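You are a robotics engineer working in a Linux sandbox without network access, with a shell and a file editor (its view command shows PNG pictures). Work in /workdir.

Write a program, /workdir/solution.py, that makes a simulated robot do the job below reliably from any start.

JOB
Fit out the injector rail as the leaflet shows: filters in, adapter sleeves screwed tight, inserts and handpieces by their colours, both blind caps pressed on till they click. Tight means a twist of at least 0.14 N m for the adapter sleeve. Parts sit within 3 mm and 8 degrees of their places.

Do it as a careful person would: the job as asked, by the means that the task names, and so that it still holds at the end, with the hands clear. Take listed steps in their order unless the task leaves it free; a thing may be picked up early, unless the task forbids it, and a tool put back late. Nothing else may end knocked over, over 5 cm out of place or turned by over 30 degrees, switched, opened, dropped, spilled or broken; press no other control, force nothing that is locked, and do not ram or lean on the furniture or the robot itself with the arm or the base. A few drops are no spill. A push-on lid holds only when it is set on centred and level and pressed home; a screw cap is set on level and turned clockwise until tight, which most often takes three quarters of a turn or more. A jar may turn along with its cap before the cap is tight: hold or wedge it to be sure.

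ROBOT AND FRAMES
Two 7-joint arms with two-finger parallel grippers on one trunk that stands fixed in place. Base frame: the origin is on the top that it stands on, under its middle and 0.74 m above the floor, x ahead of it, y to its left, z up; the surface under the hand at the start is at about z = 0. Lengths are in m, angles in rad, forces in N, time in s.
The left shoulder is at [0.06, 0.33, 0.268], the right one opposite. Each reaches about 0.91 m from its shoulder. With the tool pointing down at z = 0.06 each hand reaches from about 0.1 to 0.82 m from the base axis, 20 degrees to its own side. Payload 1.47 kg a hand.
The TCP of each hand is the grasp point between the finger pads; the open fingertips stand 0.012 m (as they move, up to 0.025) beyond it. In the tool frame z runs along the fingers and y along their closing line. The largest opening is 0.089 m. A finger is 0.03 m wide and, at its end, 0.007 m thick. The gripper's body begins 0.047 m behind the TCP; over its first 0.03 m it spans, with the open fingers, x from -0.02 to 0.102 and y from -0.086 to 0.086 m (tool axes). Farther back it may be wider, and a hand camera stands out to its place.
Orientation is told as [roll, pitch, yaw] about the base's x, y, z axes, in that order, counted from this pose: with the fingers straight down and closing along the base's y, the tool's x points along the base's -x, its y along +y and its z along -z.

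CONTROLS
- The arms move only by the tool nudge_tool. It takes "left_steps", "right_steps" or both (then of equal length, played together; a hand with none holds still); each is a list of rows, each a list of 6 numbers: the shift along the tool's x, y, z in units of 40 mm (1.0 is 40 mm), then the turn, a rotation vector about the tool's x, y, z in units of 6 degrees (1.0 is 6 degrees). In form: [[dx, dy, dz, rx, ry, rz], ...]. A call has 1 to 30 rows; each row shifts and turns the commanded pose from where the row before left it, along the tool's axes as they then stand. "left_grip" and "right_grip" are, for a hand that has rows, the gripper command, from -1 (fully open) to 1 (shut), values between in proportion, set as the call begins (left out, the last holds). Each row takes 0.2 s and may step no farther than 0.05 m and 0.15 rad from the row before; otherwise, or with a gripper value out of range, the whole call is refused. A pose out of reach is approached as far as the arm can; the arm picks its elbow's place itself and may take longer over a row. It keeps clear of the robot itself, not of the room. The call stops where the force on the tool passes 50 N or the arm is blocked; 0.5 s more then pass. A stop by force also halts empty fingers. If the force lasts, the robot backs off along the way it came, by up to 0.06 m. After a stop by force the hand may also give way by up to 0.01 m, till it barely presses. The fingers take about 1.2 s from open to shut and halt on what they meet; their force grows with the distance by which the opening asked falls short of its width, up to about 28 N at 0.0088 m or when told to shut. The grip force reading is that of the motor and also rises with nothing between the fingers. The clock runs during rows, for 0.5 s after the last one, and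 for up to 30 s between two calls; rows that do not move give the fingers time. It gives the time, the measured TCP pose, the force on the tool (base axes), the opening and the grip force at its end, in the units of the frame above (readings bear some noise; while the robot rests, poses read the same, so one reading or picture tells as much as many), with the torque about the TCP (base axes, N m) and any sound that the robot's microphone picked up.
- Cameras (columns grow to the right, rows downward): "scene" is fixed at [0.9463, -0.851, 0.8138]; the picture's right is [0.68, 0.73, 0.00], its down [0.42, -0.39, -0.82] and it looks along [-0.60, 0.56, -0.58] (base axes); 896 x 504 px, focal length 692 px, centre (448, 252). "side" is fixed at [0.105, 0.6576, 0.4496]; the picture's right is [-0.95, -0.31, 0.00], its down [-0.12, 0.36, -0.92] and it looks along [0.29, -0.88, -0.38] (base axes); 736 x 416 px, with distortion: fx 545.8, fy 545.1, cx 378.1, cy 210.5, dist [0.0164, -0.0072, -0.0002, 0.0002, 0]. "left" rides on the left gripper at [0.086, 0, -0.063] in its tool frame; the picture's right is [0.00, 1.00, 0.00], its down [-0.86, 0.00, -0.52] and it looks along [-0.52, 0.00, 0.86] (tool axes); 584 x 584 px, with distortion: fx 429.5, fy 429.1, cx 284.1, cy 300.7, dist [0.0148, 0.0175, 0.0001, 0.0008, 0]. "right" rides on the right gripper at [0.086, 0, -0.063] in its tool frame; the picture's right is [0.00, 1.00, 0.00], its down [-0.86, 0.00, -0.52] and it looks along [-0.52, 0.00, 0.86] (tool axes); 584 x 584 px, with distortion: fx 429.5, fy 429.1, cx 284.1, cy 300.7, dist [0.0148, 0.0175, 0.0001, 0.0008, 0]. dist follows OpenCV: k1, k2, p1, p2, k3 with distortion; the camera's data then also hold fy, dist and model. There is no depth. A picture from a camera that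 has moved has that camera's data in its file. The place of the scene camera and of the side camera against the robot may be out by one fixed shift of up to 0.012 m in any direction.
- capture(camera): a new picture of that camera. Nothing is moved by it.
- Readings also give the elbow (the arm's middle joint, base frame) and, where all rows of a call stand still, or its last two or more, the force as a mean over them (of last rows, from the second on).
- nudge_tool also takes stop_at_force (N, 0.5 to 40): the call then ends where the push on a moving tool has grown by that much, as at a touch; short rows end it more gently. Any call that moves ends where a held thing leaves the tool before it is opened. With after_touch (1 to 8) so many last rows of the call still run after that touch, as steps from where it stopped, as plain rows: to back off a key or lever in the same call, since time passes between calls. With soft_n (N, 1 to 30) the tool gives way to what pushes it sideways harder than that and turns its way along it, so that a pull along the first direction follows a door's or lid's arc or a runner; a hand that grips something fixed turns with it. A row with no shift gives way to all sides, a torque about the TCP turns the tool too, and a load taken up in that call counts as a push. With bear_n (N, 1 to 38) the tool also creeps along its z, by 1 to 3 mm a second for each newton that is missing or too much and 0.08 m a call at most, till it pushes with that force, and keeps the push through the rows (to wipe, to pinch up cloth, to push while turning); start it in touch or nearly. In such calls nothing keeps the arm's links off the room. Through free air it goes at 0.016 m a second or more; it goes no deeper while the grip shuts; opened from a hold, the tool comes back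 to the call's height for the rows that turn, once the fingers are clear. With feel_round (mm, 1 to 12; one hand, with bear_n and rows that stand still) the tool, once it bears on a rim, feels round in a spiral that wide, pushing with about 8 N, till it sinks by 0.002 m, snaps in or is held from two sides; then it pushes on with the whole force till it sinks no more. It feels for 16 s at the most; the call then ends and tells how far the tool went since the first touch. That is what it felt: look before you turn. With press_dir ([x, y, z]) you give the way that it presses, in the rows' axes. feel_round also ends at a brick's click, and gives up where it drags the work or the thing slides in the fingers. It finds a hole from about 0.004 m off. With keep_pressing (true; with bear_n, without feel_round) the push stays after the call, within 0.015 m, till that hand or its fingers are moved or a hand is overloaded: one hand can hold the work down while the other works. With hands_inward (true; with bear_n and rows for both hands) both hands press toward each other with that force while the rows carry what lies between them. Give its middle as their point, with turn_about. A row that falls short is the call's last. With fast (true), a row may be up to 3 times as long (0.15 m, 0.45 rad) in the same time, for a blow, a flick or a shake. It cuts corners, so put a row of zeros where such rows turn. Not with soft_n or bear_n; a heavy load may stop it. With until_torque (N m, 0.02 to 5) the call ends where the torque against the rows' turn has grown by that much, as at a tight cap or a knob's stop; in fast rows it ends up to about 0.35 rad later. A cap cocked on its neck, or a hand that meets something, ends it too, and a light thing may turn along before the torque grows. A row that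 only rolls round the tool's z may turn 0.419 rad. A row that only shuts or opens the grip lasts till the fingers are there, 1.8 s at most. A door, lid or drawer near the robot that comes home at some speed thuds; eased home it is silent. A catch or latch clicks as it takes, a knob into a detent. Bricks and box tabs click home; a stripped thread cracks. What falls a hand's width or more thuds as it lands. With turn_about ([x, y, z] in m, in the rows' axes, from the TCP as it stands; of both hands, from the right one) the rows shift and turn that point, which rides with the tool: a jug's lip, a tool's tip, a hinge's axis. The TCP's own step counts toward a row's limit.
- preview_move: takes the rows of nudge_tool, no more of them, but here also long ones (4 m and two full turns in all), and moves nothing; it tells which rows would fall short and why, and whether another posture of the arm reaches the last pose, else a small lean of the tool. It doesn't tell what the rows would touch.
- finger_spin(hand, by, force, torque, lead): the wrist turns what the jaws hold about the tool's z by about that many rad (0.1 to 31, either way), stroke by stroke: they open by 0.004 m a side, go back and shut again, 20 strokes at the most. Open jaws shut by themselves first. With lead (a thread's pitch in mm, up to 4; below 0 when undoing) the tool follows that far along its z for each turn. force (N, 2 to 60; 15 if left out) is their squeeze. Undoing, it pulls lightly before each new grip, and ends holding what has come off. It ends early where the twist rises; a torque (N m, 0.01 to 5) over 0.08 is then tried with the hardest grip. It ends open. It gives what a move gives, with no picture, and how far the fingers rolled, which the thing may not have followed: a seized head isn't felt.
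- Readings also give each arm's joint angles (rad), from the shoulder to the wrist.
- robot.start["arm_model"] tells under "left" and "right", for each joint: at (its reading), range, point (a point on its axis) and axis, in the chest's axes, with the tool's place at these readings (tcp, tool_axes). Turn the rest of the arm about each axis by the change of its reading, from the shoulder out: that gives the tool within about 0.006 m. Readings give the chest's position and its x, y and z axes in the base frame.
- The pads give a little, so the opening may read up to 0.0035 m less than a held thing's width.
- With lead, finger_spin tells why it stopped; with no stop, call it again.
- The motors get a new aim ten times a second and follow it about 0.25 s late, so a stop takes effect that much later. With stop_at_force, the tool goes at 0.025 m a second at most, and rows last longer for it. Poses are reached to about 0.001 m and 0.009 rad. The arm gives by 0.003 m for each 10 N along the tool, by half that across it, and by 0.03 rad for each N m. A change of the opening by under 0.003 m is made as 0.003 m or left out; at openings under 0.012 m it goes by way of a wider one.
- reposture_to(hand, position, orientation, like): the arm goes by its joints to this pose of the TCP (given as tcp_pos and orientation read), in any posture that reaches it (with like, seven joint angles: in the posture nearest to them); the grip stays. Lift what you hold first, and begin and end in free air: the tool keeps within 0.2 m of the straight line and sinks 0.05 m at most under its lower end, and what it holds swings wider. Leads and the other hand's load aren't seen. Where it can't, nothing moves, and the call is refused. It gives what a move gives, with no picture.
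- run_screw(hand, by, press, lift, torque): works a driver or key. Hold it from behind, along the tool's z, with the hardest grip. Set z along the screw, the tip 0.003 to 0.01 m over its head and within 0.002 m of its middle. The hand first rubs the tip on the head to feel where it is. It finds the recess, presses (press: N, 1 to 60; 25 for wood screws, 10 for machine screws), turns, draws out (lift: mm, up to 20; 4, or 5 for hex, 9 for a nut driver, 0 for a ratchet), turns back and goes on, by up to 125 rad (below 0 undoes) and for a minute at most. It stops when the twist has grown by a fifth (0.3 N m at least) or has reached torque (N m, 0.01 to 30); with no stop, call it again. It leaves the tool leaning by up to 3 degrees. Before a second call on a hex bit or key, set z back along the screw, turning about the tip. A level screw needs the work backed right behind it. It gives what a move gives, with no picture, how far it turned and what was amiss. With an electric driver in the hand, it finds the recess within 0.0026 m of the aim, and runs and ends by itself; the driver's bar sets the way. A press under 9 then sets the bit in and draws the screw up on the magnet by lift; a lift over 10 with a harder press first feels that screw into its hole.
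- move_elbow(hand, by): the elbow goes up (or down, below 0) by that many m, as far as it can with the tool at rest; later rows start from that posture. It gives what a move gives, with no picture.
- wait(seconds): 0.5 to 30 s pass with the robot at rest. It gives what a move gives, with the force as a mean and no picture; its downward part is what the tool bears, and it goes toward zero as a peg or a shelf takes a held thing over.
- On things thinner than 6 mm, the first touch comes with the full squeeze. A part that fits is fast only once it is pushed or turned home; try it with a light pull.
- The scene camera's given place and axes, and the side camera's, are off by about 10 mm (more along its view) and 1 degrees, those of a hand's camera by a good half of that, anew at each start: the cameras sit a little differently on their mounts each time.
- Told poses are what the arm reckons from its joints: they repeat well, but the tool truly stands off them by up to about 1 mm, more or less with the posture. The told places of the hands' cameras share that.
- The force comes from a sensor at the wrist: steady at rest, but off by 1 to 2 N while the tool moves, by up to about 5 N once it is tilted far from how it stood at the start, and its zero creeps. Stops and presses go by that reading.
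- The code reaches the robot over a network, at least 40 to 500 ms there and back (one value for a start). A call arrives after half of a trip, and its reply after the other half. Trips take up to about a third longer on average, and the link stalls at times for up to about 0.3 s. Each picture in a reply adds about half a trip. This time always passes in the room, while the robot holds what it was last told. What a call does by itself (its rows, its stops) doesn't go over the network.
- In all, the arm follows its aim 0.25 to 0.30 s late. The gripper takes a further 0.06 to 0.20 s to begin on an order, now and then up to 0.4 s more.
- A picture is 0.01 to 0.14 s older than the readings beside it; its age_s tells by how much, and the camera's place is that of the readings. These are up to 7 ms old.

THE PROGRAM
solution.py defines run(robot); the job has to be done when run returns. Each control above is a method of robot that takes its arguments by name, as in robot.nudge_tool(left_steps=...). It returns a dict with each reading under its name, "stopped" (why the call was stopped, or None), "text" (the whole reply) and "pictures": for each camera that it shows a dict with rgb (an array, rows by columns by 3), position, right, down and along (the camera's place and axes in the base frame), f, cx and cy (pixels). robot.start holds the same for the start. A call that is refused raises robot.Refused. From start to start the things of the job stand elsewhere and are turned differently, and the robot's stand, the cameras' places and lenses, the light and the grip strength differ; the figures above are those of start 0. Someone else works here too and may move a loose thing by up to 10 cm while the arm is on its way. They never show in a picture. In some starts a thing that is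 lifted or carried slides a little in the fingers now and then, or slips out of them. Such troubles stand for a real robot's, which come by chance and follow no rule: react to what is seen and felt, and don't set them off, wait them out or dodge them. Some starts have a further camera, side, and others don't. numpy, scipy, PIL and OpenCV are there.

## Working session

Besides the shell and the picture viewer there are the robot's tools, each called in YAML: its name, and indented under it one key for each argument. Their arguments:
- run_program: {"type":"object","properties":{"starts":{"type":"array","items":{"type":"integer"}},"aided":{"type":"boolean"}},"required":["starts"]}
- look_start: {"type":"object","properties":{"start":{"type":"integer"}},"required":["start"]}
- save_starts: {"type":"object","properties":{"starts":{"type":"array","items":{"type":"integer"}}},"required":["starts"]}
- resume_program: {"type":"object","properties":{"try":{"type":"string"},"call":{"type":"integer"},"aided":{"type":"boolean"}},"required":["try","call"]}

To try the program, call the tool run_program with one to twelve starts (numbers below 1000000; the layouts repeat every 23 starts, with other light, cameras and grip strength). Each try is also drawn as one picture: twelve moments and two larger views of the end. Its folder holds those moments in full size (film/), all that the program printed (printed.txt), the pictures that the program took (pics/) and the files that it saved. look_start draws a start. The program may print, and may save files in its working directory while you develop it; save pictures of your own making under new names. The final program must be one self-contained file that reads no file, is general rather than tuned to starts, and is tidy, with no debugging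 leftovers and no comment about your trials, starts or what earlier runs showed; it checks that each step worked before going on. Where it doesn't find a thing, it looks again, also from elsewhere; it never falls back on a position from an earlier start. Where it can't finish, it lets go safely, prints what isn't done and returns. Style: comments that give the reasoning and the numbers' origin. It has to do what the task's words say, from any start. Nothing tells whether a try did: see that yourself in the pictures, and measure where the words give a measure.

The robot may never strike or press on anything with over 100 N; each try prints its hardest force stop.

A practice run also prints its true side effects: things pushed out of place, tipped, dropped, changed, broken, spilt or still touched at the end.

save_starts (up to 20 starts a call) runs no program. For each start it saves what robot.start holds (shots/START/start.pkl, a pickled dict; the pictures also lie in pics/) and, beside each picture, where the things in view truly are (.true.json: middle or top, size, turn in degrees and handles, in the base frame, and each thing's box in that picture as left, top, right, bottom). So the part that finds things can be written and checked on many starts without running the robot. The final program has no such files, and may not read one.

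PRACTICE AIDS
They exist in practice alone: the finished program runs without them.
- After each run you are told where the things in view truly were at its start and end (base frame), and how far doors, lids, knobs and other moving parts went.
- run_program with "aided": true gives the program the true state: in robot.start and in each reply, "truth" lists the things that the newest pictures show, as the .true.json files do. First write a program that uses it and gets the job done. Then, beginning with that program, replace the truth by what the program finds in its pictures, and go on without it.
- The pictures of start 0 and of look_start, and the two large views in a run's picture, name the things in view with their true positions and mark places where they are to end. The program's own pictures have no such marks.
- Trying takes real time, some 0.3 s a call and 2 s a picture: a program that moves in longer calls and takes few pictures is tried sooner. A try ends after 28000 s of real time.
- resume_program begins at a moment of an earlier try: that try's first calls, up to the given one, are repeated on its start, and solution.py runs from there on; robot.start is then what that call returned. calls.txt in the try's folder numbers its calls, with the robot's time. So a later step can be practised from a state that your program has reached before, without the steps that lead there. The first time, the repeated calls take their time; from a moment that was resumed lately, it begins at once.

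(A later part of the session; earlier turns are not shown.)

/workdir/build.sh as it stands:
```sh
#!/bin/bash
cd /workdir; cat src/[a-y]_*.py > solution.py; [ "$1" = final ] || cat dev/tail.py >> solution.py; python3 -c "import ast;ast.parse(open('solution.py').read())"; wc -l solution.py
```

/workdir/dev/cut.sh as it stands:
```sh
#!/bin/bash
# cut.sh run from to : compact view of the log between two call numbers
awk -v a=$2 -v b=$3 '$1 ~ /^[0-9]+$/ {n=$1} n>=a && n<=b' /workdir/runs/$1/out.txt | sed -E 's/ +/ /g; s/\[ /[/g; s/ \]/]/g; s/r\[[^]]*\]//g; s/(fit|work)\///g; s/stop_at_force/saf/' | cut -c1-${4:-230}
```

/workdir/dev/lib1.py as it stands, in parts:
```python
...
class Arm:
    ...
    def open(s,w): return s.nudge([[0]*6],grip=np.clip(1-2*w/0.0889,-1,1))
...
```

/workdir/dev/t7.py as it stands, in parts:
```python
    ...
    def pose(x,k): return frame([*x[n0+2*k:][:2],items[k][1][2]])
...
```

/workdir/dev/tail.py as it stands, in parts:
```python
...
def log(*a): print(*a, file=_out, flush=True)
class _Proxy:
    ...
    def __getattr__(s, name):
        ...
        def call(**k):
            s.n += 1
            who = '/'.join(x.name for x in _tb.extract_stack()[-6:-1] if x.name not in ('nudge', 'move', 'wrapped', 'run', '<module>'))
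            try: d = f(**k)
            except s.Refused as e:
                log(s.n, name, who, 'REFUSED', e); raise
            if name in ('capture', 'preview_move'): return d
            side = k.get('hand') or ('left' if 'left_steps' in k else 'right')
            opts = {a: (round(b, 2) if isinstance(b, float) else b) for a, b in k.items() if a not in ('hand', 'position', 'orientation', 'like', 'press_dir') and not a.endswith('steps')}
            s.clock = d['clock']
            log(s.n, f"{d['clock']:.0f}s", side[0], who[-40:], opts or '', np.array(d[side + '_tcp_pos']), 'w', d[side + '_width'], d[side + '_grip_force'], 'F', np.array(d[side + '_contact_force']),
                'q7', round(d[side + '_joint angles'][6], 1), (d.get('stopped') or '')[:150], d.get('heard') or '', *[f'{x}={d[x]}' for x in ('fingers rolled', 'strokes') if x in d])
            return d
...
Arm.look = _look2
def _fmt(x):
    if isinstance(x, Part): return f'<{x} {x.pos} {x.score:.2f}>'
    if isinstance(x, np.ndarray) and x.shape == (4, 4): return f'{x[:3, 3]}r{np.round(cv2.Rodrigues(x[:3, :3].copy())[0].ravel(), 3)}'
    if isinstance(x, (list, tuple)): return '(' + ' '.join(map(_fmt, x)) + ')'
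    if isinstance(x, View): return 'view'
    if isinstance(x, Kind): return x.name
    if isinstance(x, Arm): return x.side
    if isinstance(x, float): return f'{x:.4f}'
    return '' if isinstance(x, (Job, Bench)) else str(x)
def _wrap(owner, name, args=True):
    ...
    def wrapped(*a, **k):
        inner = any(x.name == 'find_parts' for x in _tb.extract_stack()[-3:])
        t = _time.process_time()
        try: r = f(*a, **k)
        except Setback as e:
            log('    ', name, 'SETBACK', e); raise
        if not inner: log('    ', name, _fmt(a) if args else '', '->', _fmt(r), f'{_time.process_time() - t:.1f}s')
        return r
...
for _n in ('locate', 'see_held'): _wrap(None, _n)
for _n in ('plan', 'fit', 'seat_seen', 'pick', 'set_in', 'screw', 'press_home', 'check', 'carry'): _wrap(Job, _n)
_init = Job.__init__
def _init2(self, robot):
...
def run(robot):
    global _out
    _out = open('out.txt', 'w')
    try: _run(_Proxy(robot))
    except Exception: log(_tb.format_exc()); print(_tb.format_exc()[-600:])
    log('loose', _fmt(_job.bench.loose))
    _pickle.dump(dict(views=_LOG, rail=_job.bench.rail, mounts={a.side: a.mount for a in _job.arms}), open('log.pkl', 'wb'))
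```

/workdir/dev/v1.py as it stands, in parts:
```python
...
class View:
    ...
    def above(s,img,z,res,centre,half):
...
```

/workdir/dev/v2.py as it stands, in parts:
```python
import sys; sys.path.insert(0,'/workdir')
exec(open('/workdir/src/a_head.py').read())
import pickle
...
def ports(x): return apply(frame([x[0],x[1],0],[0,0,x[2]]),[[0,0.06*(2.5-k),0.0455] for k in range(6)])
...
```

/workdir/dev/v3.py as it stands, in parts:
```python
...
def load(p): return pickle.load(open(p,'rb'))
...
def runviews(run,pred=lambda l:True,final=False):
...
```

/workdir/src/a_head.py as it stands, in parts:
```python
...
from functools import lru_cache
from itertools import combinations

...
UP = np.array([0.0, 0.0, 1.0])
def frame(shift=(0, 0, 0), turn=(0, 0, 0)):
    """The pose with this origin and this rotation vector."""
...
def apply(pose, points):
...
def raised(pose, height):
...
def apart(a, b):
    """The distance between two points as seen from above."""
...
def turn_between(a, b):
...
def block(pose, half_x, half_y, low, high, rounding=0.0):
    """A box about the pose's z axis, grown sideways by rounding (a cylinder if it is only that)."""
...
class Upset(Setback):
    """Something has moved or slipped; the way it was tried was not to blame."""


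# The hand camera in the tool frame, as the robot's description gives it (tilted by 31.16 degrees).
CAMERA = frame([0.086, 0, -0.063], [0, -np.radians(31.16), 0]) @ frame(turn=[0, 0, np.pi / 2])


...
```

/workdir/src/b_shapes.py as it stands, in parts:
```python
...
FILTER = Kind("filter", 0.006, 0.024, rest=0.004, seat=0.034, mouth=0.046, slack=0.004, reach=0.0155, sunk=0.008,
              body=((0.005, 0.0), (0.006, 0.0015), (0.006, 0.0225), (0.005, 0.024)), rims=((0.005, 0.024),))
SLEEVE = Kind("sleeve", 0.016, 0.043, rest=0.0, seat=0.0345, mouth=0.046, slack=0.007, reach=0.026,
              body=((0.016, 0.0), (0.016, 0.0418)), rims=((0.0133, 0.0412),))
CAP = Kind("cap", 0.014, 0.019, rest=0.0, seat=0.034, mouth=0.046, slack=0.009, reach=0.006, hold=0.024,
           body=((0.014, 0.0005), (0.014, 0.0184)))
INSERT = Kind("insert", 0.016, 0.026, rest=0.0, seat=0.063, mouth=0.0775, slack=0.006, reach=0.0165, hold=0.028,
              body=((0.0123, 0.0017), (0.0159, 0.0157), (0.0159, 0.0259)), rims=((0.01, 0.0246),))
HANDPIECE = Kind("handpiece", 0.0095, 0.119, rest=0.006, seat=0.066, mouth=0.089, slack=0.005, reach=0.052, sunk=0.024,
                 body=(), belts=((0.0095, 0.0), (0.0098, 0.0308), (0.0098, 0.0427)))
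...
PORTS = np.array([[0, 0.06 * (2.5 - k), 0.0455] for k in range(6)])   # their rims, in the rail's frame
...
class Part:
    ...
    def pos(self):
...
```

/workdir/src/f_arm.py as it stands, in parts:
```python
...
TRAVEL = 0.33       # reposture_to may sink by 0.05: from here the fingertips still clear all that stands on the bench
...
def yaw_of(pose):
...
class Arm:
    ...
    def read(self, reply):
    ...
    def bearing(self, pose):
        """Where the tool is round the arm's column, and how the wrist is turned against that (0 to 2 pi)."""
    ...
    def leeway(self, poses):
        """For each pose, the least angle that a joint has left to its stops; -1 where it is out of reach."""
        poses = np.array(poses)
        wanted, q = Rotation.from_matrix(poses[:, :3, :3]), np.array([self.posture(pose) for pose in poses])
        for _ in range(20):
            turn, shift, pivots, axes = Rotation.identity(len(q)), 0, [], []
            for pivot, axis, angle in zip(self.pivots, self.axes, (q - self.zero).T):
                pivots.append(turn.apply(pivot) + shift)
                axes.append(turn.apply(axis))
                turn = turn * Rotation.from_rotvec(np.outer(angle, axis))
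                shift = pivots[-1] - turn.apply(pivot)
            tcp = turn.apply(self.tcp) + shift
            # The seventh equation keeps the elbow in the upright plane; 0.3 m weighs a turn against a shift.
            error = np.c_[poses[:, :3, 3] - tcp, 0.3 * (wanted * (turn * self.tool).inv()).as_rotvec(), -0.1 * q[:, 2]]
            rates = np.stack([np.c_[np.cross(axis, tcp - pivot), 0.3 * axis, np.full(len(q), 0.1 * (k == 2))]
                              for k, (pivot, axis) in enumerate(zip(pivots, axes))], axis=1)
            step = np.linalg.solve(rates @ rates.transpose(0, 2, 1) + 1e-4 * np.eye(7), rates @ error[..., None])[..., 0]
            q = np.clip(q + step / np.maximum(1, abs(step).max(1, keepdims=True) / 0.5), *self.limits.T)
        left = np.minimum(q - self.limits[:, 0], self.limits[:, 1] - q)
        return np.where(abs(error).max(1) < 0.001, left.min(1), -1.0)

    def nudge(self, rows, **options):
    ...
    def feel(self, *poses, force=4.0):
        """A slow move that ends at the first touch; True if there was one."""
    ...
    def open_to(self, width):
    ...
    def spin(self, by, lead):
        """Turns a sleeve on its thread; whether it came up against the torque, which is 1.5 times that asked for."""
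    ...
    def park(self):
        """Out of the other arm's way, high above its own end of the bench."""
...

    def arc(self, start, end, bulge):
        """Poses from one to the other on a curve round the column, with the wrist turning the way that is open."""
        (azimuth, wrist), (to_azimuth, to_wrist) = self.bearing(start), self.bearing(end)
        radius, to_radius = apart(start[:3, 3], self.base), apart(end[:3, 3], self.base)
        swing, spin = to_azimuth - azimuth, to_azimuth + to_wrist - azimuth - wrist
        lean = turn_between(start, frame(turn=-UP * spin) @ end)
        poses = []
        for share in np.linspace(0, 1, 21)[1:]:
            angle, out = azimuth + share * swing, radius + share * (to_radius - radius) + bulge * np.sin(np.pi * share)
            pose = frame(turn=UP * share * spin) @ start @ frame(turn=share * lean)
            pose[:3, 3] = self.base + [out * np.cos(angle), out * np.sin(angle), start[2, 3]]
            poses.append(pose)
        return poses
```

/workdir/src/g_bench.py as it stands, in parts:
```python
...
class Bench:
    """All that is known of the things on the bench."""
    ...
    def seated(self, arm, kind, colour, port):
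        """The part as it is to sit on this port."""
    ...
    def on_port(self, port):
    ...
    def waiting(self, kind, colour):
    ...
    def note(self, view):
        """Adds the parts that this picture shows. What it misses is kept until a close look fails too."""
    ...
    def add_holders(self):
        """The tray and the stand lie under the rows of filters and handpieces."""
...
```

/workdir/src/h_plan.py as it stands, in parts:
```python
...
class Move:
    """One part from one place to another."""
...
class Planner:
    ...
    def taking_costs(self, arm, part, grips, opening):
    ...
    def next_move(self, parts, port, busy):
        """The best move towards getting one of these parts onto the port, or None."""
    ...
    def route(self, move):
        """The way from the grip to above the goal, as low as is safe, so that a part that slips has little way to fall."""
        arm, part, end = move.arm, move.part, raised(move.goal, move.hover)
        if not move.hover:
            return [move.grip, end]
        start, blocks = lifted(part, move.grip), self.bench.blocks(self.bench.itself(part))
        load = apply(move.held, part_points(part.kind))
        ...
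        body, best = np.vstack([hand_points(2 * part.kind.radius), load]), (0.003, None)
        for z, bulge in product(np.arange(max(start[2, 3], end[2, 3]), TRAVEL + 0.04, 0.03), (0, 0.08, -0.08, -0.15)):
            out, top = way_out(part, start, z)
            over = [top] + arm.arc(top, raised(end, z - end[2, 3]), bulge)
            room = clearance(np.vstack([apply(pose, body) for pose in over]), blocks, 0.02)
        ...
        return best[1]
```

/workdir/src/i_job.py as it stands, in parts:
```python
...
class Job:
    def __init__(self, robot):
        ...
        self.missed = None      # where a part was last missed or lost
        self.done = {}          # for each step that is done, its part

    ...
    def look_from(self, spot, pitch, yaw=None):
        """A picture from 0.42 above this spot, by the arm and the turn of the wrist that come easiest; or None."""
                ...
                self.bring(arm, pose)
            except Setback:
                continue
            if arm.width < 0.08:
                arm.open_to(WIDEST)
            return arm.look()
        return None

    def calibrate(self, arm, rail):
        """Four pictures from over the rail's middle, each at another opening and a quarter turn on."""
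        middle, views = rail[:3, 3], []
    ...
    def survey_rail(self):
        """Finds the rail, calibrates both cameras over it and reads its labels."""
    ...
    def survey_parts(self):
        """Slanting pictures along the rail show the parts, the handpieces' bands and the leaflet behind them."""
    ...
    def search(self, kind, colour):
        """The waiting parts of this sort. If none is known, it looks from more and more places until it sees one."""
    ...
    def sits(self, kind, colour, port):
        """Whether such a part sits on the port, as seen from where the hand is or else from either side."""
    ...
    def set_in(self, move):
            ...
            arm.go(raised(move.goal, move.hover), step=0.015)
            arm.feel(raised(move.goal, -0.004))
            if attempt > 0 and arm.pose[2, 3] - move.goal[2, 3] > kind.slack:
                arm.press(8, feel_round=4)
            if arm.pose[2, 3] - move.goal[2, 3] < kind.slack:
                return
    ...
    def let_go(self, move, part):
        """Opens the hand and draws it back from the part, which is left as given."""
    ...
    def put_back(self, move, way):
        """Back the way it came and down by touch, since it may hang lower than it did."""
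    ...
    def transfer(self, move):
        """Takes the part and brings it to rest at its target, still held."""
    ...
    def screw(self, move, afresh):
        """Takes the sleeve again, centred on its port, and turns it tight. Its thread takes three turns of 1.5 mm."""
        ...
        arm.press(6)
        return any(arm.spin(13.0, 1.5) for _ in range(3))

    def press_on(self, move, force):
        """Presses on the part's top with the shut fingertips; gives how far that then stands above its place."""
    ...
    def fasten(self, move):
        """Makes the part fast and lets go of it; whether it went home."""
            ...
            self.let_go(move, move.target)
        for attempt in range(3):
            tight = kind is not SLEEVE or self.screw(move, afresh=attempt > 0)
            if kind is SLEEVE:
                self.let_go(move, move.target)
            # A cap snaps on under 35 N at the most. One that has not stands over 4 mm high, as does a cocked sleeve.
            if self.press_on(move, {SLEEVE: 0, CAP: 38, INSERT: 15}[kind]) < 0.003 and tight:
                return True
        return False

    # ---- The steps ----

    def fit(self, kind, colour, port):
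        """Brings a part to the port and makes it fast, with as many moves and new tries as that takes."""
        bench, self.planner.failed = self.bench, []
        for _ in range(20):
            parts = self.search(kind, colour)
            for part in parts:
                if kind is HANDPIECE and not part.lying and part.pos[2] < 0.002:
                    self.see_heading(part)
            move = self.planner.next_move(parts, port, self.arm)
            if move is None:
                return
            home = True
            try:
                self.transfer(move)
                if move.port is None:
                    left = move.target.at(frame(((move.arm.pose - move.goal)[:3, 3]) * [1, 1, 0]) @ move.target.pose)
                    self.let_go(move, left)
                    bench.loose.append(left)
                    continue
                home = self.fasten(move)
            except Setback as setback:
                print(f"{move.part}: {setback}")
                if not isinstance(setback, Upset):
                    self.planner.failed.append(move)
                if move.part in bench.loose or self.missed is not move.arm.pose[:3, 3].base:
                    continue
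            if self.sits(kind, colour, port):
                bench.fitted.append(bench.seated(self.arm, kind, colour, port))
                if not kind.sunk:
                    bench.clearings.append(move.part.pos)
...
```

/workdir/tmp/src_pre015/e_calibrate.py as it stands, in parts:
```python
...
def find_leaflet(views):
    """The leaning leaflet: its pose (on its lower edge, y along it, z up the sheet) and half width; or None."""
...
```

```bash
cd /workdir && python3 - <<'E'
def sub(f,a,b):
    s=open(f).read(); assert s.count(a)==1,(f,a,s.count(a)); open(f,'w').write(s.replace(a,b))
def between(f,a,b,new):
    s=open(f).read(); i=s.index(a); j=s.index(b,i) if b else len(s); open(f,'w').write(s[:i]+new+s[j:])
sub('src/a_head.py','import combinations','import combinations, product')
sub('src/a_head.py','''the way it was tried was not to blame."""
''','''the way it was tried was not to blame."""


class Loss(Upset):
    """The part has left the fingers."""
''')
sub('src/i_job.py','''            arm.feel(raised(move.goal, -0.004))
            if attempt > 0''','''            arm.feel(raised(move.goal, -0.004))
            if not arm.holding:
                break
            if attempt > 0''')
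sub('src/i_job.py','''        except Setback:
            if arm.holding:
                self.put_back(move, way)
                raise
            self.missed = arm.pose[:3, 3]
            raise Upset("it slipped out of the fingers") from None
''','''        except Setback:
            arm.open_to(move.part.kind.hold)    # fingers that are following a sliding part get there first
            if arm.holding:
                self.put_back(move, way)
                raise
            self.missed = arm.pose[:3, 3]
            arm.open_to(move.opening)
            raise Loss("it slipped out of the fingers") from None
''')
between('src/i_job.py','        for attempt in range(3):\n            tight',None,'''        for attempt in range(3):
            try:
                tight = kind is not SLEEVE or self.screw(move, afresh=attempt > 0)
                # A cap snaps on under 35 N at the most. One that has not stands over 4 mm high, as does a cocked sleeve.
                if self.press_on(move, {SLEEVE: 0, CAP: 38, INSERT: 15}[kind]) < 0.003 and tight:
                    return True
            except Setback as setback:
                print(f"{move.part}: {setback}")
                self.let_go(move, move.target)
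        return False

    # ---- The steps ----

    def see_heading(self, part):
        """Finds which way a handpiece faces that has been stood on the bench, from straight above."""
        view = self.look_from(part.pos, 0.4)

    def fit(self, kind, colour, port):
        """Brings a part to the port and makes it fast, with as many moves and new tries as that takes."""
        bench, self.planner.failed = self.bench, []
        for _ in range(20):
            parts = self.search(kind, colour)
            for part in parts:
                if kind is HANDPIECE and not part.lying and part.pos[2] < 0.002:
                    self.see_heading(part)
            move = self.planner.next_move(parts, port, self.arm)
            if move is None:
                return
            try:
                self.transfer(move)
            except Setback as setback:
                print(f"{move.part}: {setback}")
                if not isinstance(setback, Upset):
                    self.planner.failed.append(move)
                if not isinstance(setback, Loss):
                    continue
                home = kind in (FILTER, HANDPIECE)  # these fit loosely, and may have fallen into place
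            else:
                if move.port is None:
                    self.let_go(move, move.target)
                    bench.loose.append(move.target)
                    continue
                home = self.fasten(move)
            if self.sits(kind, colour, port):
                bench.fitted.append(bench.seated(self.arm, kind, colour, port))
                if not kind.sunk:
                    bench.clearings.append(move.part.pos)
                if home:
                    self.done[kind, colour, port] = bench.fitted[-1]
                return

    def fit_all(self, kind):
        """All steps with this kind of part, and once more those that failed. Nothing goes on top of a failed step."""
        for step in 2 * [step for step in self.steps if step[0] is kind]:
            below = [other for other in self.steps[:self.steps.index(step)] if other[2] == step[2]]
            if all(other in self.done for other in below) and len(self.bench.on_port(step[2])) == len(below):
                self.fit(*step)

    def work(self):
        for arm in self.arms[::-1]:
            arm.move(raised(arm.aim, max(0.0, 0.36 - arm.aim[2, 3])))
            arm.park()
        self.survey_rail()
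        self.survey_parts()
        middle = list(enumerate(self.colours, start=1))
        self.steps = [(kind, "", port) for kind in (FILTER, SLEEVE) for port, _ in middle] + [(CAP, "", 0), (CAP, "", 5)]
        self.steps += [(kind, colour, port) for kind in (INSERT, HANDPIECE) for port, colour in middle]
        for kind in (FILTER, SLEEVE, CAP, INSERT, HANDPIECE):
            self.fit_all(kind)
        self.finish()

    def finish(self):
        """The handpieces only stand in their inserts, so all of them get a last look from the front."""
        self.look_from(apply(self.bench.rail, [-0.15, 0, 0]), 0.2, yaw_of(self.bench.rail))
        for step in [step for step in self.done if step[0] is HANDPIECE]:
            if not self.sits(*step):
                self.bench.fitted.remove(self.done.pop(step))
                self.fit(*step)
        for kind, colour, port in self.steps:
            if (kind, colour, port) not in self.done:
                print(f"Not done: the {colour} {kind.name} on port {port + 1}".replace("  ", " "))
        self.arm.park()


def run(robot):
    try:
        Job(robot).work()
    except Setback as setback:
        print(f"Stopped, with empty hands: {setback}")
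''')
sub('src/i_job.py','''        self.done = {} ''','''        self.steps = []         # (kind, colour, port), in the leaflet's order
        self.done = {} ''')
sub('src/i_job.py','''        return any(arm.spin(13.0, 1.5) for _ in range(3))
''','''        tight = any(arm.spin(13.0, 1.5) for _ in range(3))
        self.let_go(move, move.target)
        return tight
''')
sub('dev/tail.py',"""for _n in ('plan', 'fit', 'seat_seen', 'pick', 'set_in', 'screw', 'press_home', 'check', 'carry'): _wrap(Job, _n)""",
"""for _n in ('fit', 'take', 'set_in', 'screw', 'press_on', 'sits', 'put_back', 'transfer', 'see_heading', 'search'): _wrap(Job, _n, _n in ('fit', 'sits', 'see_heading'))
_wrap(Planner, 'next_move'); _wrap(Planner, 'route', False)""")
sub('dev/tail.py',"""    if isinstance(x, Part): return f'<{x} {x.pos} {x.score:.2f}>'
""","""    if isinstance(x, Part): return f'<{x} {x.mark if x.lying else x.pos} {x.score:.2f}' + (f' {"~" * int(x.lying)}h{np.degrees(x.heading):.0f} t{np.degrees(np.arcsin(min(1, x.pose[2, 2]))):.0f}' if x.kind is HANDPIECE else '') + '>'
    if isinstance(x, Move): return f'Move({x.arm.side} {_fmt(x.part)} {_ypr(x.grip)} -> {_fmt(x.target)} {_ypr(x.goal)} hover {x.hover:.3f})'
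    if isinstance(x, list) and len(x) > 10 and isinstance(x[0], np.ndarray): return f'way(z {x[3][2, 3]:.3f} mid {x[len(x) // 2][:2, 3]})'
""")
sub('dev/tail.py',"def _fmt(x):","def _ypr(p): return f'y{np.degrees(yaw_of(p)):.0f}p{np.degrees(np.arcsin(p[2, 0])):.0f}r{np.degrees(np.arcsin(p[2, 1])):.0f}'\ndef _fmt(x):")
sub('dev/tail.py',"(Job, Bench))","(Job, Bench, Planner))")
sub('dev/tail.py',"""            if name in ('capture', 'preview_move'): return d
""","""            if name == 'preview_move' and 'fall short' in d['text']: log(s.n, 'preview', d['text'][:400].replace('\\n', ' | '))
            if name in ('capture', 'preview_move'): return d
""")
sub('dev/tail.py',"x.name == 'find_parts' for x in _tb.extract_stack()[-3:]","x.name == 'find_parts' for x in _tb.extract_stack()[-8:]")
sub('dev/tail.py',"_init = Job.__init__","""_SNAPS = {}
def _snap(J):
    B = J.bench; P = lambda ps: [(p.kind.name, p.colour, p.pose.copy(), p.score) for p in ps]
    return dict(loose=P(B.loose), fitted=P(B.fitted), holders=B.holders, boards=B.boards, clearings=list(B.clearings), ports={a.side: p.copy() for a, p in B.ports.items()})
def _restore(J, S):
    B = J.bench; K = {k.name: k for k in (FILTER, SLEEVE, CAP, INSERT, HANDPIECE)}; P = lambda ps: [Part(K[k], c, p, s) for k, c, p, s in ps]
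    B.loose, B.fitted, B.holders, B.boards, B.clearings = P(S['loose']), P(S['fitted']), S['holders'], S['boards'], S['clearings']
    B.ports = {a: S['ports'][a.side] for a in J.arms}
_fit = Job.fit
def _fit2(self, *a):
    _SNAPS.setdefault(len(self.bench.fitted), dict(_snap(self), call=self.arms[0].robot.n)); _fit(self, *a)
Job.fit = _fit2
_note = Bench.note
def _note2(self, view):
    old = list(self.loose); t = _time.process_time(); _note(self, view)
    log('     note +', _fmt([p for p in self.loose if p not in old]), '-', _fmt([p for p in old if p not in self.loose]), f'{_time.process_time() - t:.1f}s')
Bench.note = _note2
_init = Job.__init__""")
sub('dev/tail.py',"dict(views=_LOG,","dict(views=_LOG, snaps=_SNAPS,")
E
./build.sh && cat > dev/t17.py <<'E'
from v3 import *
import warnings; warnings.simplefilter('ignore')
class R: pass
def ypr(p): return f'y{np.degrees(yaw_of(p)):.0f}p{np.degrees(np.arcsin(p[2, 0])):.0f}'
def surveyed(run):
    s=int(run.split('start')[1]); r=R(); r.start=load(f'/workdir/shots/{s%23}/start.pkl'); J=Job(r); B=J.bench
    V,G=runviews(run,lambda l:'survey_parts' in l['who']); B.rail=G['rail']; B.ports={a:apply(B.rail,PORTS) for a in J.arms}
    leaflet=find_leaflet(V); B.boards = [block(leaflet[0] @ frame([0.047, 0, 0]), 0.05, leaflet[1], -0.01, 0.31)]
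    for v in V: B.note(v)
    B.add_holders(); return J,B
middle=list(enumerate(['red','blue','green','yellow'],1))
steps = [(FILTER, "", port) for port, _ in middle] + [(SLEEVE, "", port) for port, _ in middle]+[(CAP, "", 0), (CAP, "", 5)]+[(kind, colour, port) for kind in (INSERT, HANDPIECE) for port, colour in middle]
if __name__=='__main__':
  for run in sys.argv[1:]:
    t0=time.time(); J,B=surveyed(run); print(run,len(B.loose),f'{time.time()-t0:.0f}s',sorted(f'{p}{"~"*int(p.lying)}{p.score:.1f}' for p in B.loose if p.score<0.6 or p.lying))
    out=[]
    for kind,col,port in steps:
        parts=B.waiting(kind,col); t0=time.time(); m=J.planner.next_move(parts,port,J.arm)
        if not m: out.append(f'{col}{kind.name} NONE({len(parts)})'); continue
        J.arm=m.arm; c=J.planner.taking_costs(m.arm,m.part,[m.grip],m.opening)[0]; t1=time.time(); w=J.planner.route(m)
        out.append(f"{col[:1]}{kind.name[0].upper()} {m.arm.side[0]} {ypr(m.grip)}/{np.degrees(yaw_of(m.goal)):.0f} c{c:.1f} z{w[3][2,3] if w else -1:.2f} {t1-t0:.0f}+{time.time()-t1:.0f}s")
        B.loose.remove(m.part); B.fitted.append(m.target)
    print('   ',' | '.join(out))
E
cd dev && (python3 t17.py 010_start0 012_start105 012_start101 > ../tmp/o1.txt 2>&1 & python3 t17.py 012_start114 010_start13 012_start106 > ../tmp/o2.txt 2>&1; wait; cat ../tmp/o1.txt ../tmp/o2.txt)
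```

```text
1659 solution.py
010_start0 18 13s ['sleeve0.5']
    F l y70p0/70 c0.0 z0.14 3+0s | F l y60p0/60 c0.0 z0.14 1+0s | F l y60p0/60 c0.0 z0.14 1+0s | F r y130p0/130 c0.0 z0.14 1+0s | S r y150p0/150 c0.0 z0.15 1+0s | S r y130p0/130 c0.0 z0.15 1+0s | S r y-90p0/-90 c0.4 z0.15 0+0s | S r y10p0/70 c0.4 z0.15 0+0s | C r y130p0/130 c0.0 z0.13 1+0s | C r y180p-10/-120 c0.0 z0.13 1+0s | rI r y-160p-26/-160 c0.3 z0.17 1+0s | bI r y120p-18/120 c0.3 z0.17 0+0s | gI r y140p-10/140 c0.3 z0.17 0+0s | yI r y20p0/60 c0.2 z0.17 0+0s | rH r y180p-26/180 c0.4 z0.25 1+0s | bH r y150p-10/150 c1.0 z0.25 1+0s | gH r y170p-10/170 c0.3 z0.22 0+0s | yH r y170p-10/170 c0.3 z0.22 0+0s
012_start105 18 12s ['sleeve0.5']
    F l y70p0/70 c0.0 z0.14 3+0s | F l y70p0/70 c0.0 z0.14 1+0s | F l y60p0/60 c0.0 z0.14 1+0s | F r y110p0/110 c0.0 z0.14 1+0s | S r y130p0/130 c0.0 z0.15 1+0s | S r y-0p0/-60 c0.0 z0.15 1+0s | S r y20p0/80 c0.2 z0.15 1+0s | S r y10p0/70 c0.4 z0.15 0+0s | C r y-100p0/-100 c0.0 z0.13 1+0s | C r y170p0/130 c0.0 z0.13 0+0s | rI r y-50p0/-50 c1.2 z0.17 0+0s | bI r y-160p-18/-120 c0.3 z0.17 1+0s | gI r y170p-18/-110 c0.4 z0.17 0+0s | yI r y130p-26/150 c0.3 z0.17 0+0s | rH r y180p-26/180 c0.5 z0.25 1+0s | bH r y160p-10/160 c1.0 z0.25 1+0s | gH r y170p-10/170 c0.3 z0.22 0+0s | yH r y170p-10/170 c0.3 z0.22 0+0s
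012_start101 18 13s ['sleeve0.5']
    F l y60p0/60 c0.0 z0.14 3+0s | F l y60p0/60 c0.0 z0.14 1+0s | F l y30p0/30 c0.0 z0.14 1+0s | F r y-150p0/-150 c0.0 z0.14 1+0s | S r y-160p0/-160 c0.0 z0.15 1+0s | S r y120p0/120 c0.0 z0.15 1+0s | S r y10p0/-50 c0.0 z0.15 0+0s | S r y10p0/-50 c0.6 z0.15 0+0s | C r y130p0/130 c0.0 z0.13 0+0s | C r y-40p0/-40 c0.1 z0.13 0+0s | rI r y20p-10/0 c0.4 z0.17 0+0s | bI r y170p-26/-110 c0.3 z0.17 1+0s | gI r y-90p0/-90 c0.2 z0.17 0+0s | yI r y140p-10/140 c0.2 z0.17 0+0s | rH r y-180p-26/-180 c0.4 z0.25 1+0s | bH r y150p-10/150 c1.0 z0.25 1+0s | gH r y170p-10/170 c0.3 z0.22 0+0s | yH r y170p-10/170 c0.3 z0.22 0+0s
012_start114 18 11s ['sleeve0.4']
    F l y95p0/95 c0.0 z0.14 2+0s | F l y85p0/85 c0.0 z0.14 2+0s | F l y75p0/75 c0.0 z0.14 1+0s | F l y105p0/105 c0.0 z0.14 0+0s | S l y85p0/85 c0.0 z0.15 1+0s | S l y85p0/85 c0.0 z0.15 0+0s | S l y-125p0/-125 c0.1 z0.15 0+0s | S l y-135p0/-135 c0.3 z0.15 0+0s | C l y25p0/25 c0.0 z0.13 1+0s | C l y135p-10/-165 c1.8 z0.13 3+0s | rI l y125p0/125 c0.7 z0.17 0+0s | bI l y-145p-18/-165 c0.4 z0.17 1+0s | gI l y115p0/75 c2.3 z0.17 2+0s | yI l y-65p-42/55 c1.1 z-1.00 2+0s | rH r y135p-26/135 c0.8 z0.22 1+0s | bH r y-15p-26/-15 c3.7 z-1.00 1+0s | gH r y-75p0/-75 c1.2 z0.22 1+0s | yH r y-25p-18/-25 c1.0 z-1.00 1+0s
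010_start13 18 12s ['sleeve0.4']
    F l y70p0/70 c0.0 z0.14 3+0s | F l y70p0/70 c0.0 z0.14 1+0s | F l y20p0/20 c0.0 z0.14 1+0s | F l y70p0/70 c0.0 z0.14 1+0s | S l y10p0/10 c0.0 z0.15 1+0s | S l y50p0/50 c0.1 z0.15 1+0s | S l y70p0/70 c0.1 z0.15 1+0s | S l y10p0/50 c0.2 z0.15 1+0s | C l y10p0/50 c0.0 z0.13 1+0s | C r y170p0/130 c0.0 z0.13 0+0s | rI r y-50p0/-50 c1.5 z0.17 0+0s | bI r y-170p-18/-110 c0.3 z0.17 1+0s | gI r y170p-18/-110 c0.4 z0.17 0+0s | yI r y130p-26/150 c0.3 z0.17 0+0s | rH r y170p-26/170 c1.6 z0.28 1+0s | bH r y150p-10/150 c1.0 z0.25 1+0s | gH r y150p0/150 c1.0 z0.22 0+0s | yH r y170p-10/170 c0.3 z0.22 0+0s
012_start106 18 13s []
    F l y60p0/60 c0.0 z0.14 3+0s | F l y60p0/60 c0.0 z0.14 1+0s | F l y60p0/60 c0.0 z0.14 1+0s | F l y60p0/60 c0.0 z0.14 1+0s | S l y30p0/30 c0.0 z0.15 1+0s | S l y10p0/50 c0.0 z0.15 1+0s | S l y-140p0/-120 c0.1 z0.15 0+0s | S r y130p0/130 c0.2 z0.15 0+0s | C r y120p0/120 c0.0 z0.13 1+0s | C r y-40p10/-40 c0.1 z0.13 1+0s | rI r y-20p-10/-20 c0.4 z0.17 1+0s | bI r y40p-10/-60 c0.3 z0.17 0+0s | gI r y130p-10/130 c0.3 z0.17 0+0s | yI r y20p-10/-100 c0.2 z0.17 0+0s | rH r y180p-18/180 c1.9 z0.22 1+0s | bH r y150p-10/150 c1.0 z0.25 1+0s | gH r y170p-10/170 c0.3 z0.22 0+0s | yH r y170p-10/170 c0.3 z0.22 0+0s
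```

```bash
cd /workdir && python3 - <<'E'
def sub(f,a,b):
    s=open(f).read(); assert s.count(a)==1,(f,a,s.count(a)); open(f,'w').write(s.replace(a,b))
sub('src/f_arm.py','''        """Poses from one to the other on a curve round the column, with the wrist turning the way that is open."""''',
'''        """Level poses from one to the other round the column, swerving by bulge, the wrist turning the open way."""''')
sub('src/f_arm.py','''        poses = []
        for share in np.linspace(0, 1, 21)[1:]:
            angle, out = azimuth + share * swing, radius + share * (to_radius - radius) + bulge * np.sin(np.pi * share)
''','''        aside, poses = np.cross(UP, (end - start)[:3, 3]) / (apart(start[:3, 3], end[:3, 3]) + 1e-6), []
        for share in np.linspace(0, 1, 21)[1:]:
            angle, out = azimuth + share * swing, radius + share * (to_radius - radius)
''')
sub('src/f_arm.py','''            poses.append(pose)
        return poses
''','''            poses.append(frame(aside * bulge * np.sin(np.pi * share)) @ pose)
        return poses
''')
sub('src/h_plan.py','''        for z, bulge in product(np.arange(max(start[2, 3], end[2, 3]), TRAVEL + 0.04, 0.03), (0, 0.08, -0.08, -0.15)):
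''','''        heights = np.arange(max(start[2, 3], end[2, 3]), TRAVEL + 0.04, 0.03)
        for bulge, z in product((0, 0.06, -0.06, 0.12, -0.12, 0.2, -0.2), heights):
''')
E
cd dev && cat > t23.py <<'E'
from t17 import *
J,B=surveyed('012_start114')
for kind,col,port in steps:
    parts=B.waiting(kind,col); m=J.planner.next_move(parts,port,J.arm); J.arm=m.arm
    if kind in (INSERT,HANDPIECE):
        t1=time.time(); w=J.planner.route(m); print(m.part,m.part.pos,m.arm.side,ypr(m.grip),ypr(m.goal),f'{time.time()-t1:.0f}s',w and np.array([p[:3,3] for p in w[2::5]]).round(2).tolist())
    B.loose.remove(m.part); B.fitted.append(m.target)
E
python3 t23.py
```

```text
red insert [ 0.1272 -0.0455  0.    ] left y125p0 y125p0 0s [[0.13, -0.05, 0.17], [0.2, 0.0, 0.17], [0.25, 0.07, 0.17], [0.28, 0.13, 0.17], [0.29, 0.2, 0.17]]
blue insert [0.04   0.0788 0.    ] left y-145p-18 y-165p-18 0s [[0.08, 0.11, 0.17], [0.13, 0.11, 0.17], [0.17, 0.11, 0.17], [0.22, 0.13, 0.17], [0.26, 0.16, 0.17]]
green insert [ 0.0632 -0.1165  0.    ] left y115p0 y75p0 0s [[0.06, -0.12, 0.17], [0.12, -0.07, 0.17], [0.17, -0.01, 0.17], [0.2, 0.05, 0.17], [0.21, 0.12, 0.17]]
yellow insert [-0.0864  0.0095  0.    ] left y-65p-42 y55p-42 0s [[-0.14, 0.12, 0.17], [-0.1, -0.07, 0.17], [-0.03, -0.15, 0.17], [0.05, -0.1, 0.17], [0.16, 0.06, 0.17]]
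red handpiece [ 0.1394 -0.1231  0.006 ] right y135p-26 y135p-26 0s [[0.18, -0.17, 0.22], [0.23, -0.08, 0.22], [0.26, 0.0, 0.22], [0.29, 0.1, 0.22], [0.3, 0.19, 0.22]]
blue handpiece [ 0.066  -0.1966  0.006 ] right y-15p-26 y-15p-26 0s [[-0.01, -0.18, 0.31], [-0.11, 0.0, 0.31], [-0.11, 0.13, 0.31], [0.02, 0.18, 0.31], [0.24, 0.16, 0.31]]
green handpiece [ 0.1762 -0.0864  0.006 ] right y-75p0 y-75p0 0s [[0.18, -0.09, 0.22], [0.19, -0.04, 0.22], [0.2, 0.01, 0.22], [0.21, 0.06, 0.22], [0.21, 0.12, 0.22]]
yellow handpiece [ 0.1026 -0.16    0.006 ] right y-25p-18 y-25p-18 0s [[0.06, -0.14, 0.22], [0.16, -0.12, 0.22], [0.21, -0.08, 0.22], [0.2, -0.01, 0.22], [0.16, 0.08, 0.22]]
```

```bash
cd /workdir && ls shots/22/pics runs/012_start114/film && python3 -c "
import cv2,glob,numpy as np
a=cv2.imread('shots/22/pics/000_scene.png'); print(a.shape); cv2.imwrite('tmp/m0.png',a)"; dev/cut.sh 012_start114 285 360 170 | grep -v "locate\|look " | head -60
```

```text
runs/012_start114/film:
00_0s.png
01_43s.png
02_67s.png
03_122s.png
04_173s.png
05_283s.png
06_430s.png
07_651s.png
08_890s.png
09_1158s.png
10_1288s.png
11_1435s.png

shots/22/pics:
000_left.json
000_left.png
000_left.true.json
000_right.json
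000_right.png
000_right.true.json
000_scene.json
000_scene.png
000_scene.true.json
000_side.json
000_side.png
000_side.true.json
(504, 896, 3)
285 768s l press_home [0.2934 0.2009 0.1281] w 0.0 22.9 F [0. 0.8 0.] q7 -0.1 
286 770s l press_home/feel {'saf': 4.0} [0.2934 0.2007 0.1134] w 0.0 22.7 F [-0.4 0.6 0.9] q7 -0.1 stopped in row 5 (left hand): the force on the tool changed by as much 
287 771s l press_home [0.2944 0.1994 0.1633] w 0.0 22.7 F [0.2 0.8 -0.1] q7 -0.1 
288 772s l press_home/open_to {'left_grip': -0.03} [0.2946 0.1995 0.1633] w 0.0461 0.0 F [0.2 1. 0.1] q7 -0.1 
 press_home ( left insert 1 15) -> (0.0001 ) 0.0s
 check ( left <red insert [0.1261 -0.0467 0.] 1.00> 1) -> <red insert [0.2941 0.2005 0.063] 1.00> 0.1s
 fit ( insert red 1) -> True 3.2s
 plan ( (<blue insert [0.0382 0.0781 0.] 0.94>) 2 ()) -> (right <blue insert [0.0382 0.0781 0.] 0.94> [0.0375 0.0823 0.0421] 4.7124) 0.9s
290 775s l bring/park/rise [0.2944 0.1997 0.3298] w 0.0461 0.0 F [0.1 0.6 0.4] q7 -0.1 
291 778s l pick/bring/park/reposture [0.2998 0.5001 0.3599] w 0.0461 0.0 F [0.1 0.8 0.3] q7 -0.6 
292 reposture_to pick/bring/reposture REFUSED it found no way there; nothing moved
 pick SETBACK the right arm can't get there: it found no way there; nothing moved
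293 780s r open_to {'right_grip': -0.03} [0.3007 -0.5008 0.3604] w 0.0461 0.2 F [-0.3 0. 0.3] q7 -0.6 
 plan ( (<blue insert [0.0382 0.0781 0.] 0.94>) 2 ((right [0.0375 0.0823 0.0421]))) -> (right <blue insert [0.0382 0.0781 0.] 0.94> [0.041 0.0813 0.0421] 4.0143) 0.9s
294 784s r pick/bring/reposture [0.0729 0.1208 0.3301] w 0.0461 0.0 F [-0.2 0. 0.4] q7 0.6 
296 787s r pick/open_to {'right_grip': -0.03} [0.0735 0.1204 0.3301] w 0.0461 0.1 F [-0.1 0.1 0.6] q7 0.6 
297 789s r pick/go [0.0447 0.0861 0.0762] w 0.0461 0.2 F [-0.2 0.1 -0.1] q7 0.6 
299 792s r pick/feel {'saf': 4.0} [0.0428 0.0824 0.0415] w 0.0461 0.0 F [-0.4 -0.3 0.3] q7 0.6 
300 793s r pick/open_to {'right_grip': 0.37} [0.0427 0.0826 0.0417] w 0.0281 2.0 F [-0.4 -0.1 0.9] q7 0.6 
301 794s r pick/go [0.0433 0.0828 0.0467] w 0.0281 2.1 F [-0.1 -0.3 0.1] q7 0.6 
 pick ( right <blue insert [0.0382 0.0781 0.] 0.94> [0.041 0.0813 0.0421]) -> [0.0033 0. 0.0416] 2.3s
302 797s r carry/go [0.2541 0.1608 0.1732] w 0.0281 2.4 F [-0.5 -0.1 0.2] q7 0.3 
 carry ( right insert [0.0033 0. 0.0416] [0.2539 0.1613 0.174]) -> None 0.0s
 see_held (view <blue insert [0.2518 0.1576 0.1317] 0.00>) -> <blue insert [0.252 0.1578 0.1317] 0.43> 0.1s
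 seat_seen ( right view insert 2) -> [0.2522 0.1584 0.063] 0.0s
304 798s r set_in/go [0.2547 0.1611 0.1305] w 0.0281 2.5 F [-0.2 0.3 0.5] q7 0.3 
305 801s r set_in/feel {'saf': 4.0} [0.2548 0.1615 0.1037] w 0.0302 8.5 F [-0.2 0. 0.5] q7 0.3 stopped in row 8 (right hand): the force on the tool changed by as much as 
 set_in ( right <blue insert [0.0382 0.0781 0.] 0.94> [0.0033 0. 0.0416] 2) -> -0.0008 0.2s
306 802s r let_go/open_to {'right_grip': -0.03} [0.2548 0.1616 0.1037] w 0.0461 0.0 F [-0.2 0.2 0.4] q7 0.3 
307 803s r let_go [0.2546 0.1612 0.1535] w 0.0461 0.1 F [0. 0.1 0.2] q7 0.3 
308 805s r press_home/open_to {'right_grip': 1.0} [0.2545 0.1612 0.1534] w 0.0 22.6 F [-0.3 0. 0.2] q7 0.3 
309 806s r press_home/go [0.2518 0.1585 0.1334] w 0.0 22.5 F [-0.4 -0.1 0.5] q7 0.3 
310 808s r press_home/feel {'saf': 4.0} [0.2518 0.1589 0.1123] w 0.0 22.6 F [-0.4 -0.6 2.7] q7 0.3 stopped in row 6 (right hand): the force on the tool changed by as much
311 810s r press_home/press {'bear_n': 15} [0.2519 0.1592 0.1122] w 0.0 21.5 F [-3.6 -5.8 14.8] q7 0.3 
312 810s r press_home [0.2525 0.1577 0.1255] w 0.0 22.8 F [-0.2 -0.2 0.] q7 0.3 
313 812s r press_home/feel {'saf': 4.0} [0.2526 0.1581 0.1123] w 0.0 22.4 F [-0.4 -0.6 2.4] q7 0.3 stopped in row 5 (right hand): the force on the tool changed by as much
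314 813s r press_home [0.2523 0.1582 0.1633] w 0.0 22.5 F [-0.2 0.1 0.2] q7 0.3 
315 815s r press_home/open_to {'right_grip': -0.03} [0.2522 0.1584 0.1632] w 0.0461 0.1 F [-0.1 0.1 0.4] q7 0.3 
 press_home ( right insert 2 15) -> (-0.0010 ) 0.0s
 check ( right <blue insert [0.0382 0.0781 0.] 0.94> 2) -> <blue insert [0.2521 0.1585 0.063] 0.99> 0.1s
 fit ( insert blue 2) -> True 4.5s
 plan ( (<green insert [0.0638 -0.1166 0.] 0.99>) 3 ()) -> (left <green insert [0.0638 -0.1166 0.] 0.99> [0.0638 -0.1166 0.0411] 3.1416) 1.5s
317 818s r bring/park/rise [0.2517 0.1584 0.3299] w 0.0461 0.0 F [-0.3 -0.1 -0.1] q7 0.3 
318 821s r pick/bring/park/reposture [0.3001 -0.5005 0.3598] w 0.0461 0.0 F [0. -0.1 0.2] q7 -0.6 
319 825s l pick/bring/reposture [0.0631 -0.1168 0.3299] w 0.0461 0.1 F [-0.4 0.5 0.3] q7 1.0 
321 827s l pick/open_to {'left_grip': -0.03} [0.0637 -0.1165 0.33] w 0.0461 0.1 F [-0.2 0.5 0.3] q7 1.0 
322 828s l pick/go [0.0637 -0.1165 0.3289] w 0.0461 0.1 F [-0.1 0.5 0.6] q7 1.0 
 pick SETBACK the left arm did not get through: it fell short
323 829s l open_to {'left_grip': -0.03} [0.0637 -0.1165 0.329] w 0.0461 0.0 F [0. 0.6 0.6] q7 1.0 
 plan ( (<green insert [0.0612 -0.1174 0.] 1.00>) 3 ((left [0.0638 -0.1166 0.0411]))) -> (left <green insert [0.0612 -0.1174 0.] 1.00> [0.0612 -0.1174 0.0411] 1.5708) 0.9
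324 831s l pick/bring/reposture [0.0608 -0.1179 0.3303] w 0.0461 0.1 F [0.1 0.5 0.2] q7 0.5 
326 833s l pick/open_to {'left_grip': -0.03} [0.0609 -0.1178 0.3302] w 0.0461 0.0 F [0.1 0.8 0.4] q7 0.5 
327 834s l pick/go [0.0616 -0.1171 0.3011] w 0.0461 0.1 F [0. 1.2 -0.1] q7 0.5 
 pick SETBACK the left arm did not get through: it fell short
328 835s l open_to {'left_grip': -0.03} [0.0613 -0.1172 0.3011] w 0.0461 0.0 F [0.1 0.6 0.1] q7 0.5 
 plan ( (<green insert [0.0608 -0.1179 0.] 1.00>) 3 ((left [0.0638 -0.1166 0.0411]) (left [0.0612 -0.1174 0.0411]))) -> (left <green insert [0.0608 -0.1179 0.] 1.00> [0.0
329 836s l pick/bring/rise [0.0613 -0.1166 0.3298] w 0.0461 0.1 F [0. 0.7 0.1] q7 0.5 
330 reposture_to pick/bring/reposture REFUSED it found no way there; nothing moved
 pick SETBACK the left arm can't get there: it found no way there; nothing moved
331 837s l open_to {'left_grip': -0.03} [0.0613 -0.1167 0.3298] w 0.0461 0.0 F [0. 0.5 0.1] q7 0.5 
```

View /workdir/tmp/m0.png

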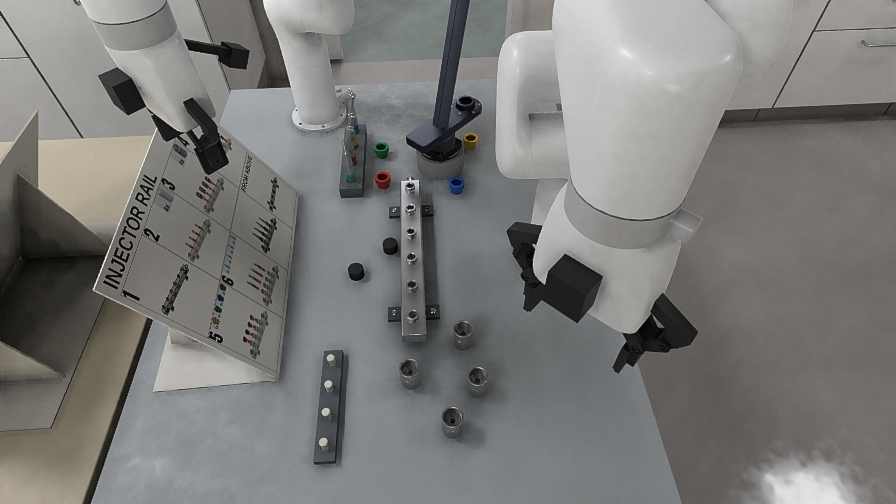

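```bash
cd /workdir && python3 - <<'E'
def sub(f,a,b):
    s=open(f).read(); assert s.count(a)==1,(f,a,s.count(a)); open(f,'w').write(s.replace(a,b))
def between(f,a,b,new):
    s=open(f).read(); i=s.index(a); j=s.index(b,i) if b else len(s); open(f,'w').write(s[:i]+new+s[j:])
sub('src/f_arm.py','''        return np.where(abs(error).max(1) < 0.001, left.min(1), -1.0)
''','''        # The forearm runs from over the column to the wrist, 0.3 behind the TCP, and has to pass the mast at the origin.
        forearm = np.linspace(self.base, poses[:, :3, 3] - 0.3 * poses[:, :3, 2], 30)[..., :2]
        return np.where((abs(error).max(1) < 0.001) & (norm(forearm, axis=2).min(0) > 0.075), left.min(1), -1.0)
''')
between('src/f_arm.py','    def arc(',None,'''    def arc(self, start, end, bulge, righting):
        """Level poses from one to the other round the column, with the wrist turning the way that is open.

        Half way, the curve swerves to its left by bulge, and the hand has lost that share of its lean.
        """
        (azimuth, wrist), (to_azimuth, to_wrist) = self.bearing(start), self.bearing(end)
        radius, to_radius = apart(start[:3, 3], self.base), apart(end[:3, 3], self.base)
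        swing, spin = to_azimuth - azimuth, to_azimuth + to_wrist - azimuth - wrist
        lean = turn_between(start, frame(turn=-UP * spin) @ end)
        aside, poses = np.cross(UP, (end - start)[:3, 3]) / (apart(start[:3, 3], end[:3, 3]) + 1e-6), []
        for share in np.linspace(0, 1, 21)[1:]:
            angle, out, swell = azimuth + share * swing, radius + share * (to_radius - radius), np.sin(np.pi * share)
            pose = frame(turn=UP * share * spin) @ start @ frame(turn=share * lean)
            pose = frame(turn=np.cross(UP, pose[:3, 2]) * righting * swell) @ pose
            pose[:3, 3] = self.base + [out * np.cos(angle), out * np.sin(angle), start[2, 3]] + aside * bulge * swell
            poses.append(pose)
        return poses
''')
sub('src/h_plan.py','''        for bulge, z in product((0, 0.06, -0.06, 0.12, -0.12, 0.2, -0.2), heights):
''','''        for righting, bulge, z in product((0, 1), (0, 0.06, -0.06, 0.12, -0.12, 0.18, -0.18), heights):
''')
sub('src/h_plan.py','z - end[2, 3]), bulge)','z - end[2, 3]), bulge, righting)')
E
cd dev && cat > t23.py <<'E'
from t17 import *
J,B=surveyed('012_start114')
for kind,col,port in steps:
  J.planner.failed=[]
  for k in range(8):
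    parts=B.waiting(kind,col); m=J.planner.next_move(parts,port,J.arm); J.arm=m.arm; w=True
    if kind in (CAP,INSERT,HANDPIECE):
        t1=time.time(); w=J.planner.route(m); print(m.part,m.part.pos,m.arm.side,ypr(m.grip),ypr(m.goal),f'{time.time()-t1:.0f}s',w and (np.array([p[:3,3] for p in w[2::5]]).round(2).tolist(),ypr(w[12])))
    if w: break
    J.planner.failed.append(m)
  B.loose.remove(m.part); B.fitted.append(m.target)
E
python3 t23.py
```

```text
cap [0.3222 0.0861 0.    ] left y25p0 y25p0 0s ([[0.32, 0.09, 0.13], [0.33, 0.13, 0.13], [0.34, 0.17, 0.13], [0.34, 0.21, 0.13], [0.34, 0.24, 0.13]], 'y25p0')
cap [0.2394 0.0894 0.    ] left y135p-10 y-165p-10 0s ([[0.25, 0.07, 0.13], [0.22, 0.06, 0.13], [0.19, 0.05, 0.13], [0.16, 0.04, 0.13], [0.13, 0.03, 0.13]], 'y165p-10')
red insert [ 0.1272 -0.0455  0.    ] left y125p0 y125p0 0s ([[0.13, -0.05, 0.17], [0.2, 0.0, 0.17], [0.25, 0.07, 0.17], [0.28, 0.13, 0.17], [0.29, 0.2, 0.17]], 'y125p0')
blue insert [0.04   0.0788 0.    ] left y-145p-18 y-165p-18 0s ([[0.08, 0.11, 0.17], [0.13, 0.11, 0.17], [0.17, 0.11, 0.17], [0.22, 0.13, 0.17], [0.26, 0.16, 0.17]], 'y-155p-18')
green insert [ 0.0632 -0.1165  0.    ] right y155p10 y175p10 0s ([[0.04, -0.11, 0.17], [0.13, -0.09, 0.17], [0.19, -0.06, 0.17], [0.21, 0.02, 0.17], [0.2, 0.12, 0.17]], 'y165p10')
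yellow insert [-0.0864  0.0095  0.    ] left y-65p-42 y-5p-42 0s ([[-0.14, 0.12, 0.17], [-0.06, 0.12, 0.17], [0.01, 0.11, 0.17], [0.09, 0.1, 0.17], [0.15, 0.07, 0.17]], 'y-35p-42')
red handpiece [ 0.1394 -0.1231  0.006 ] right y135p-26 y135p-26 0s ([[0.18, -0.17, 0.22], [0.23, -0.08, 0.22], [0.26, 0.0, 0.22], [0.29, 0.1, 0.22], [0.3, 0.19, 0.22]], 'y135p-26')
blue handpiece [ 0.066  -0.1966  0.006 ] right y-15p-26 y-15p-26 0s ([[-0.01, -0.18, 0.25], [0.11, -0.16, 0.25], [0.19, -0.09, 0.25], [0.23, 0.02, 0.25], [0.24, 0.16, 0.25]], 'y-15p-26')
green handpiece [ 0.1762 -0.0864  0.006 ] right y-75p0 y-75p0 0s ([[0.18, -0.09, 0.22], [0.19, -0.04, 0.22], [0.2, 0.01, 0.22], [0.21, 0.06, 0.22], [0.21, 0.12, 0.22]], 'y-75p0')
yellow handpiece [ 0.1026 -0.16    0.006 ] right y-35p-18 y-35p-18 0s ([[0.07, -0.14, 0.22], [0.2, -0.13, 0.22], [0.27, -0.1, 0.22], [0.25, -0.02, 0.22], [0.16, 0.08, 0.22]], 'y-35p-18')
```

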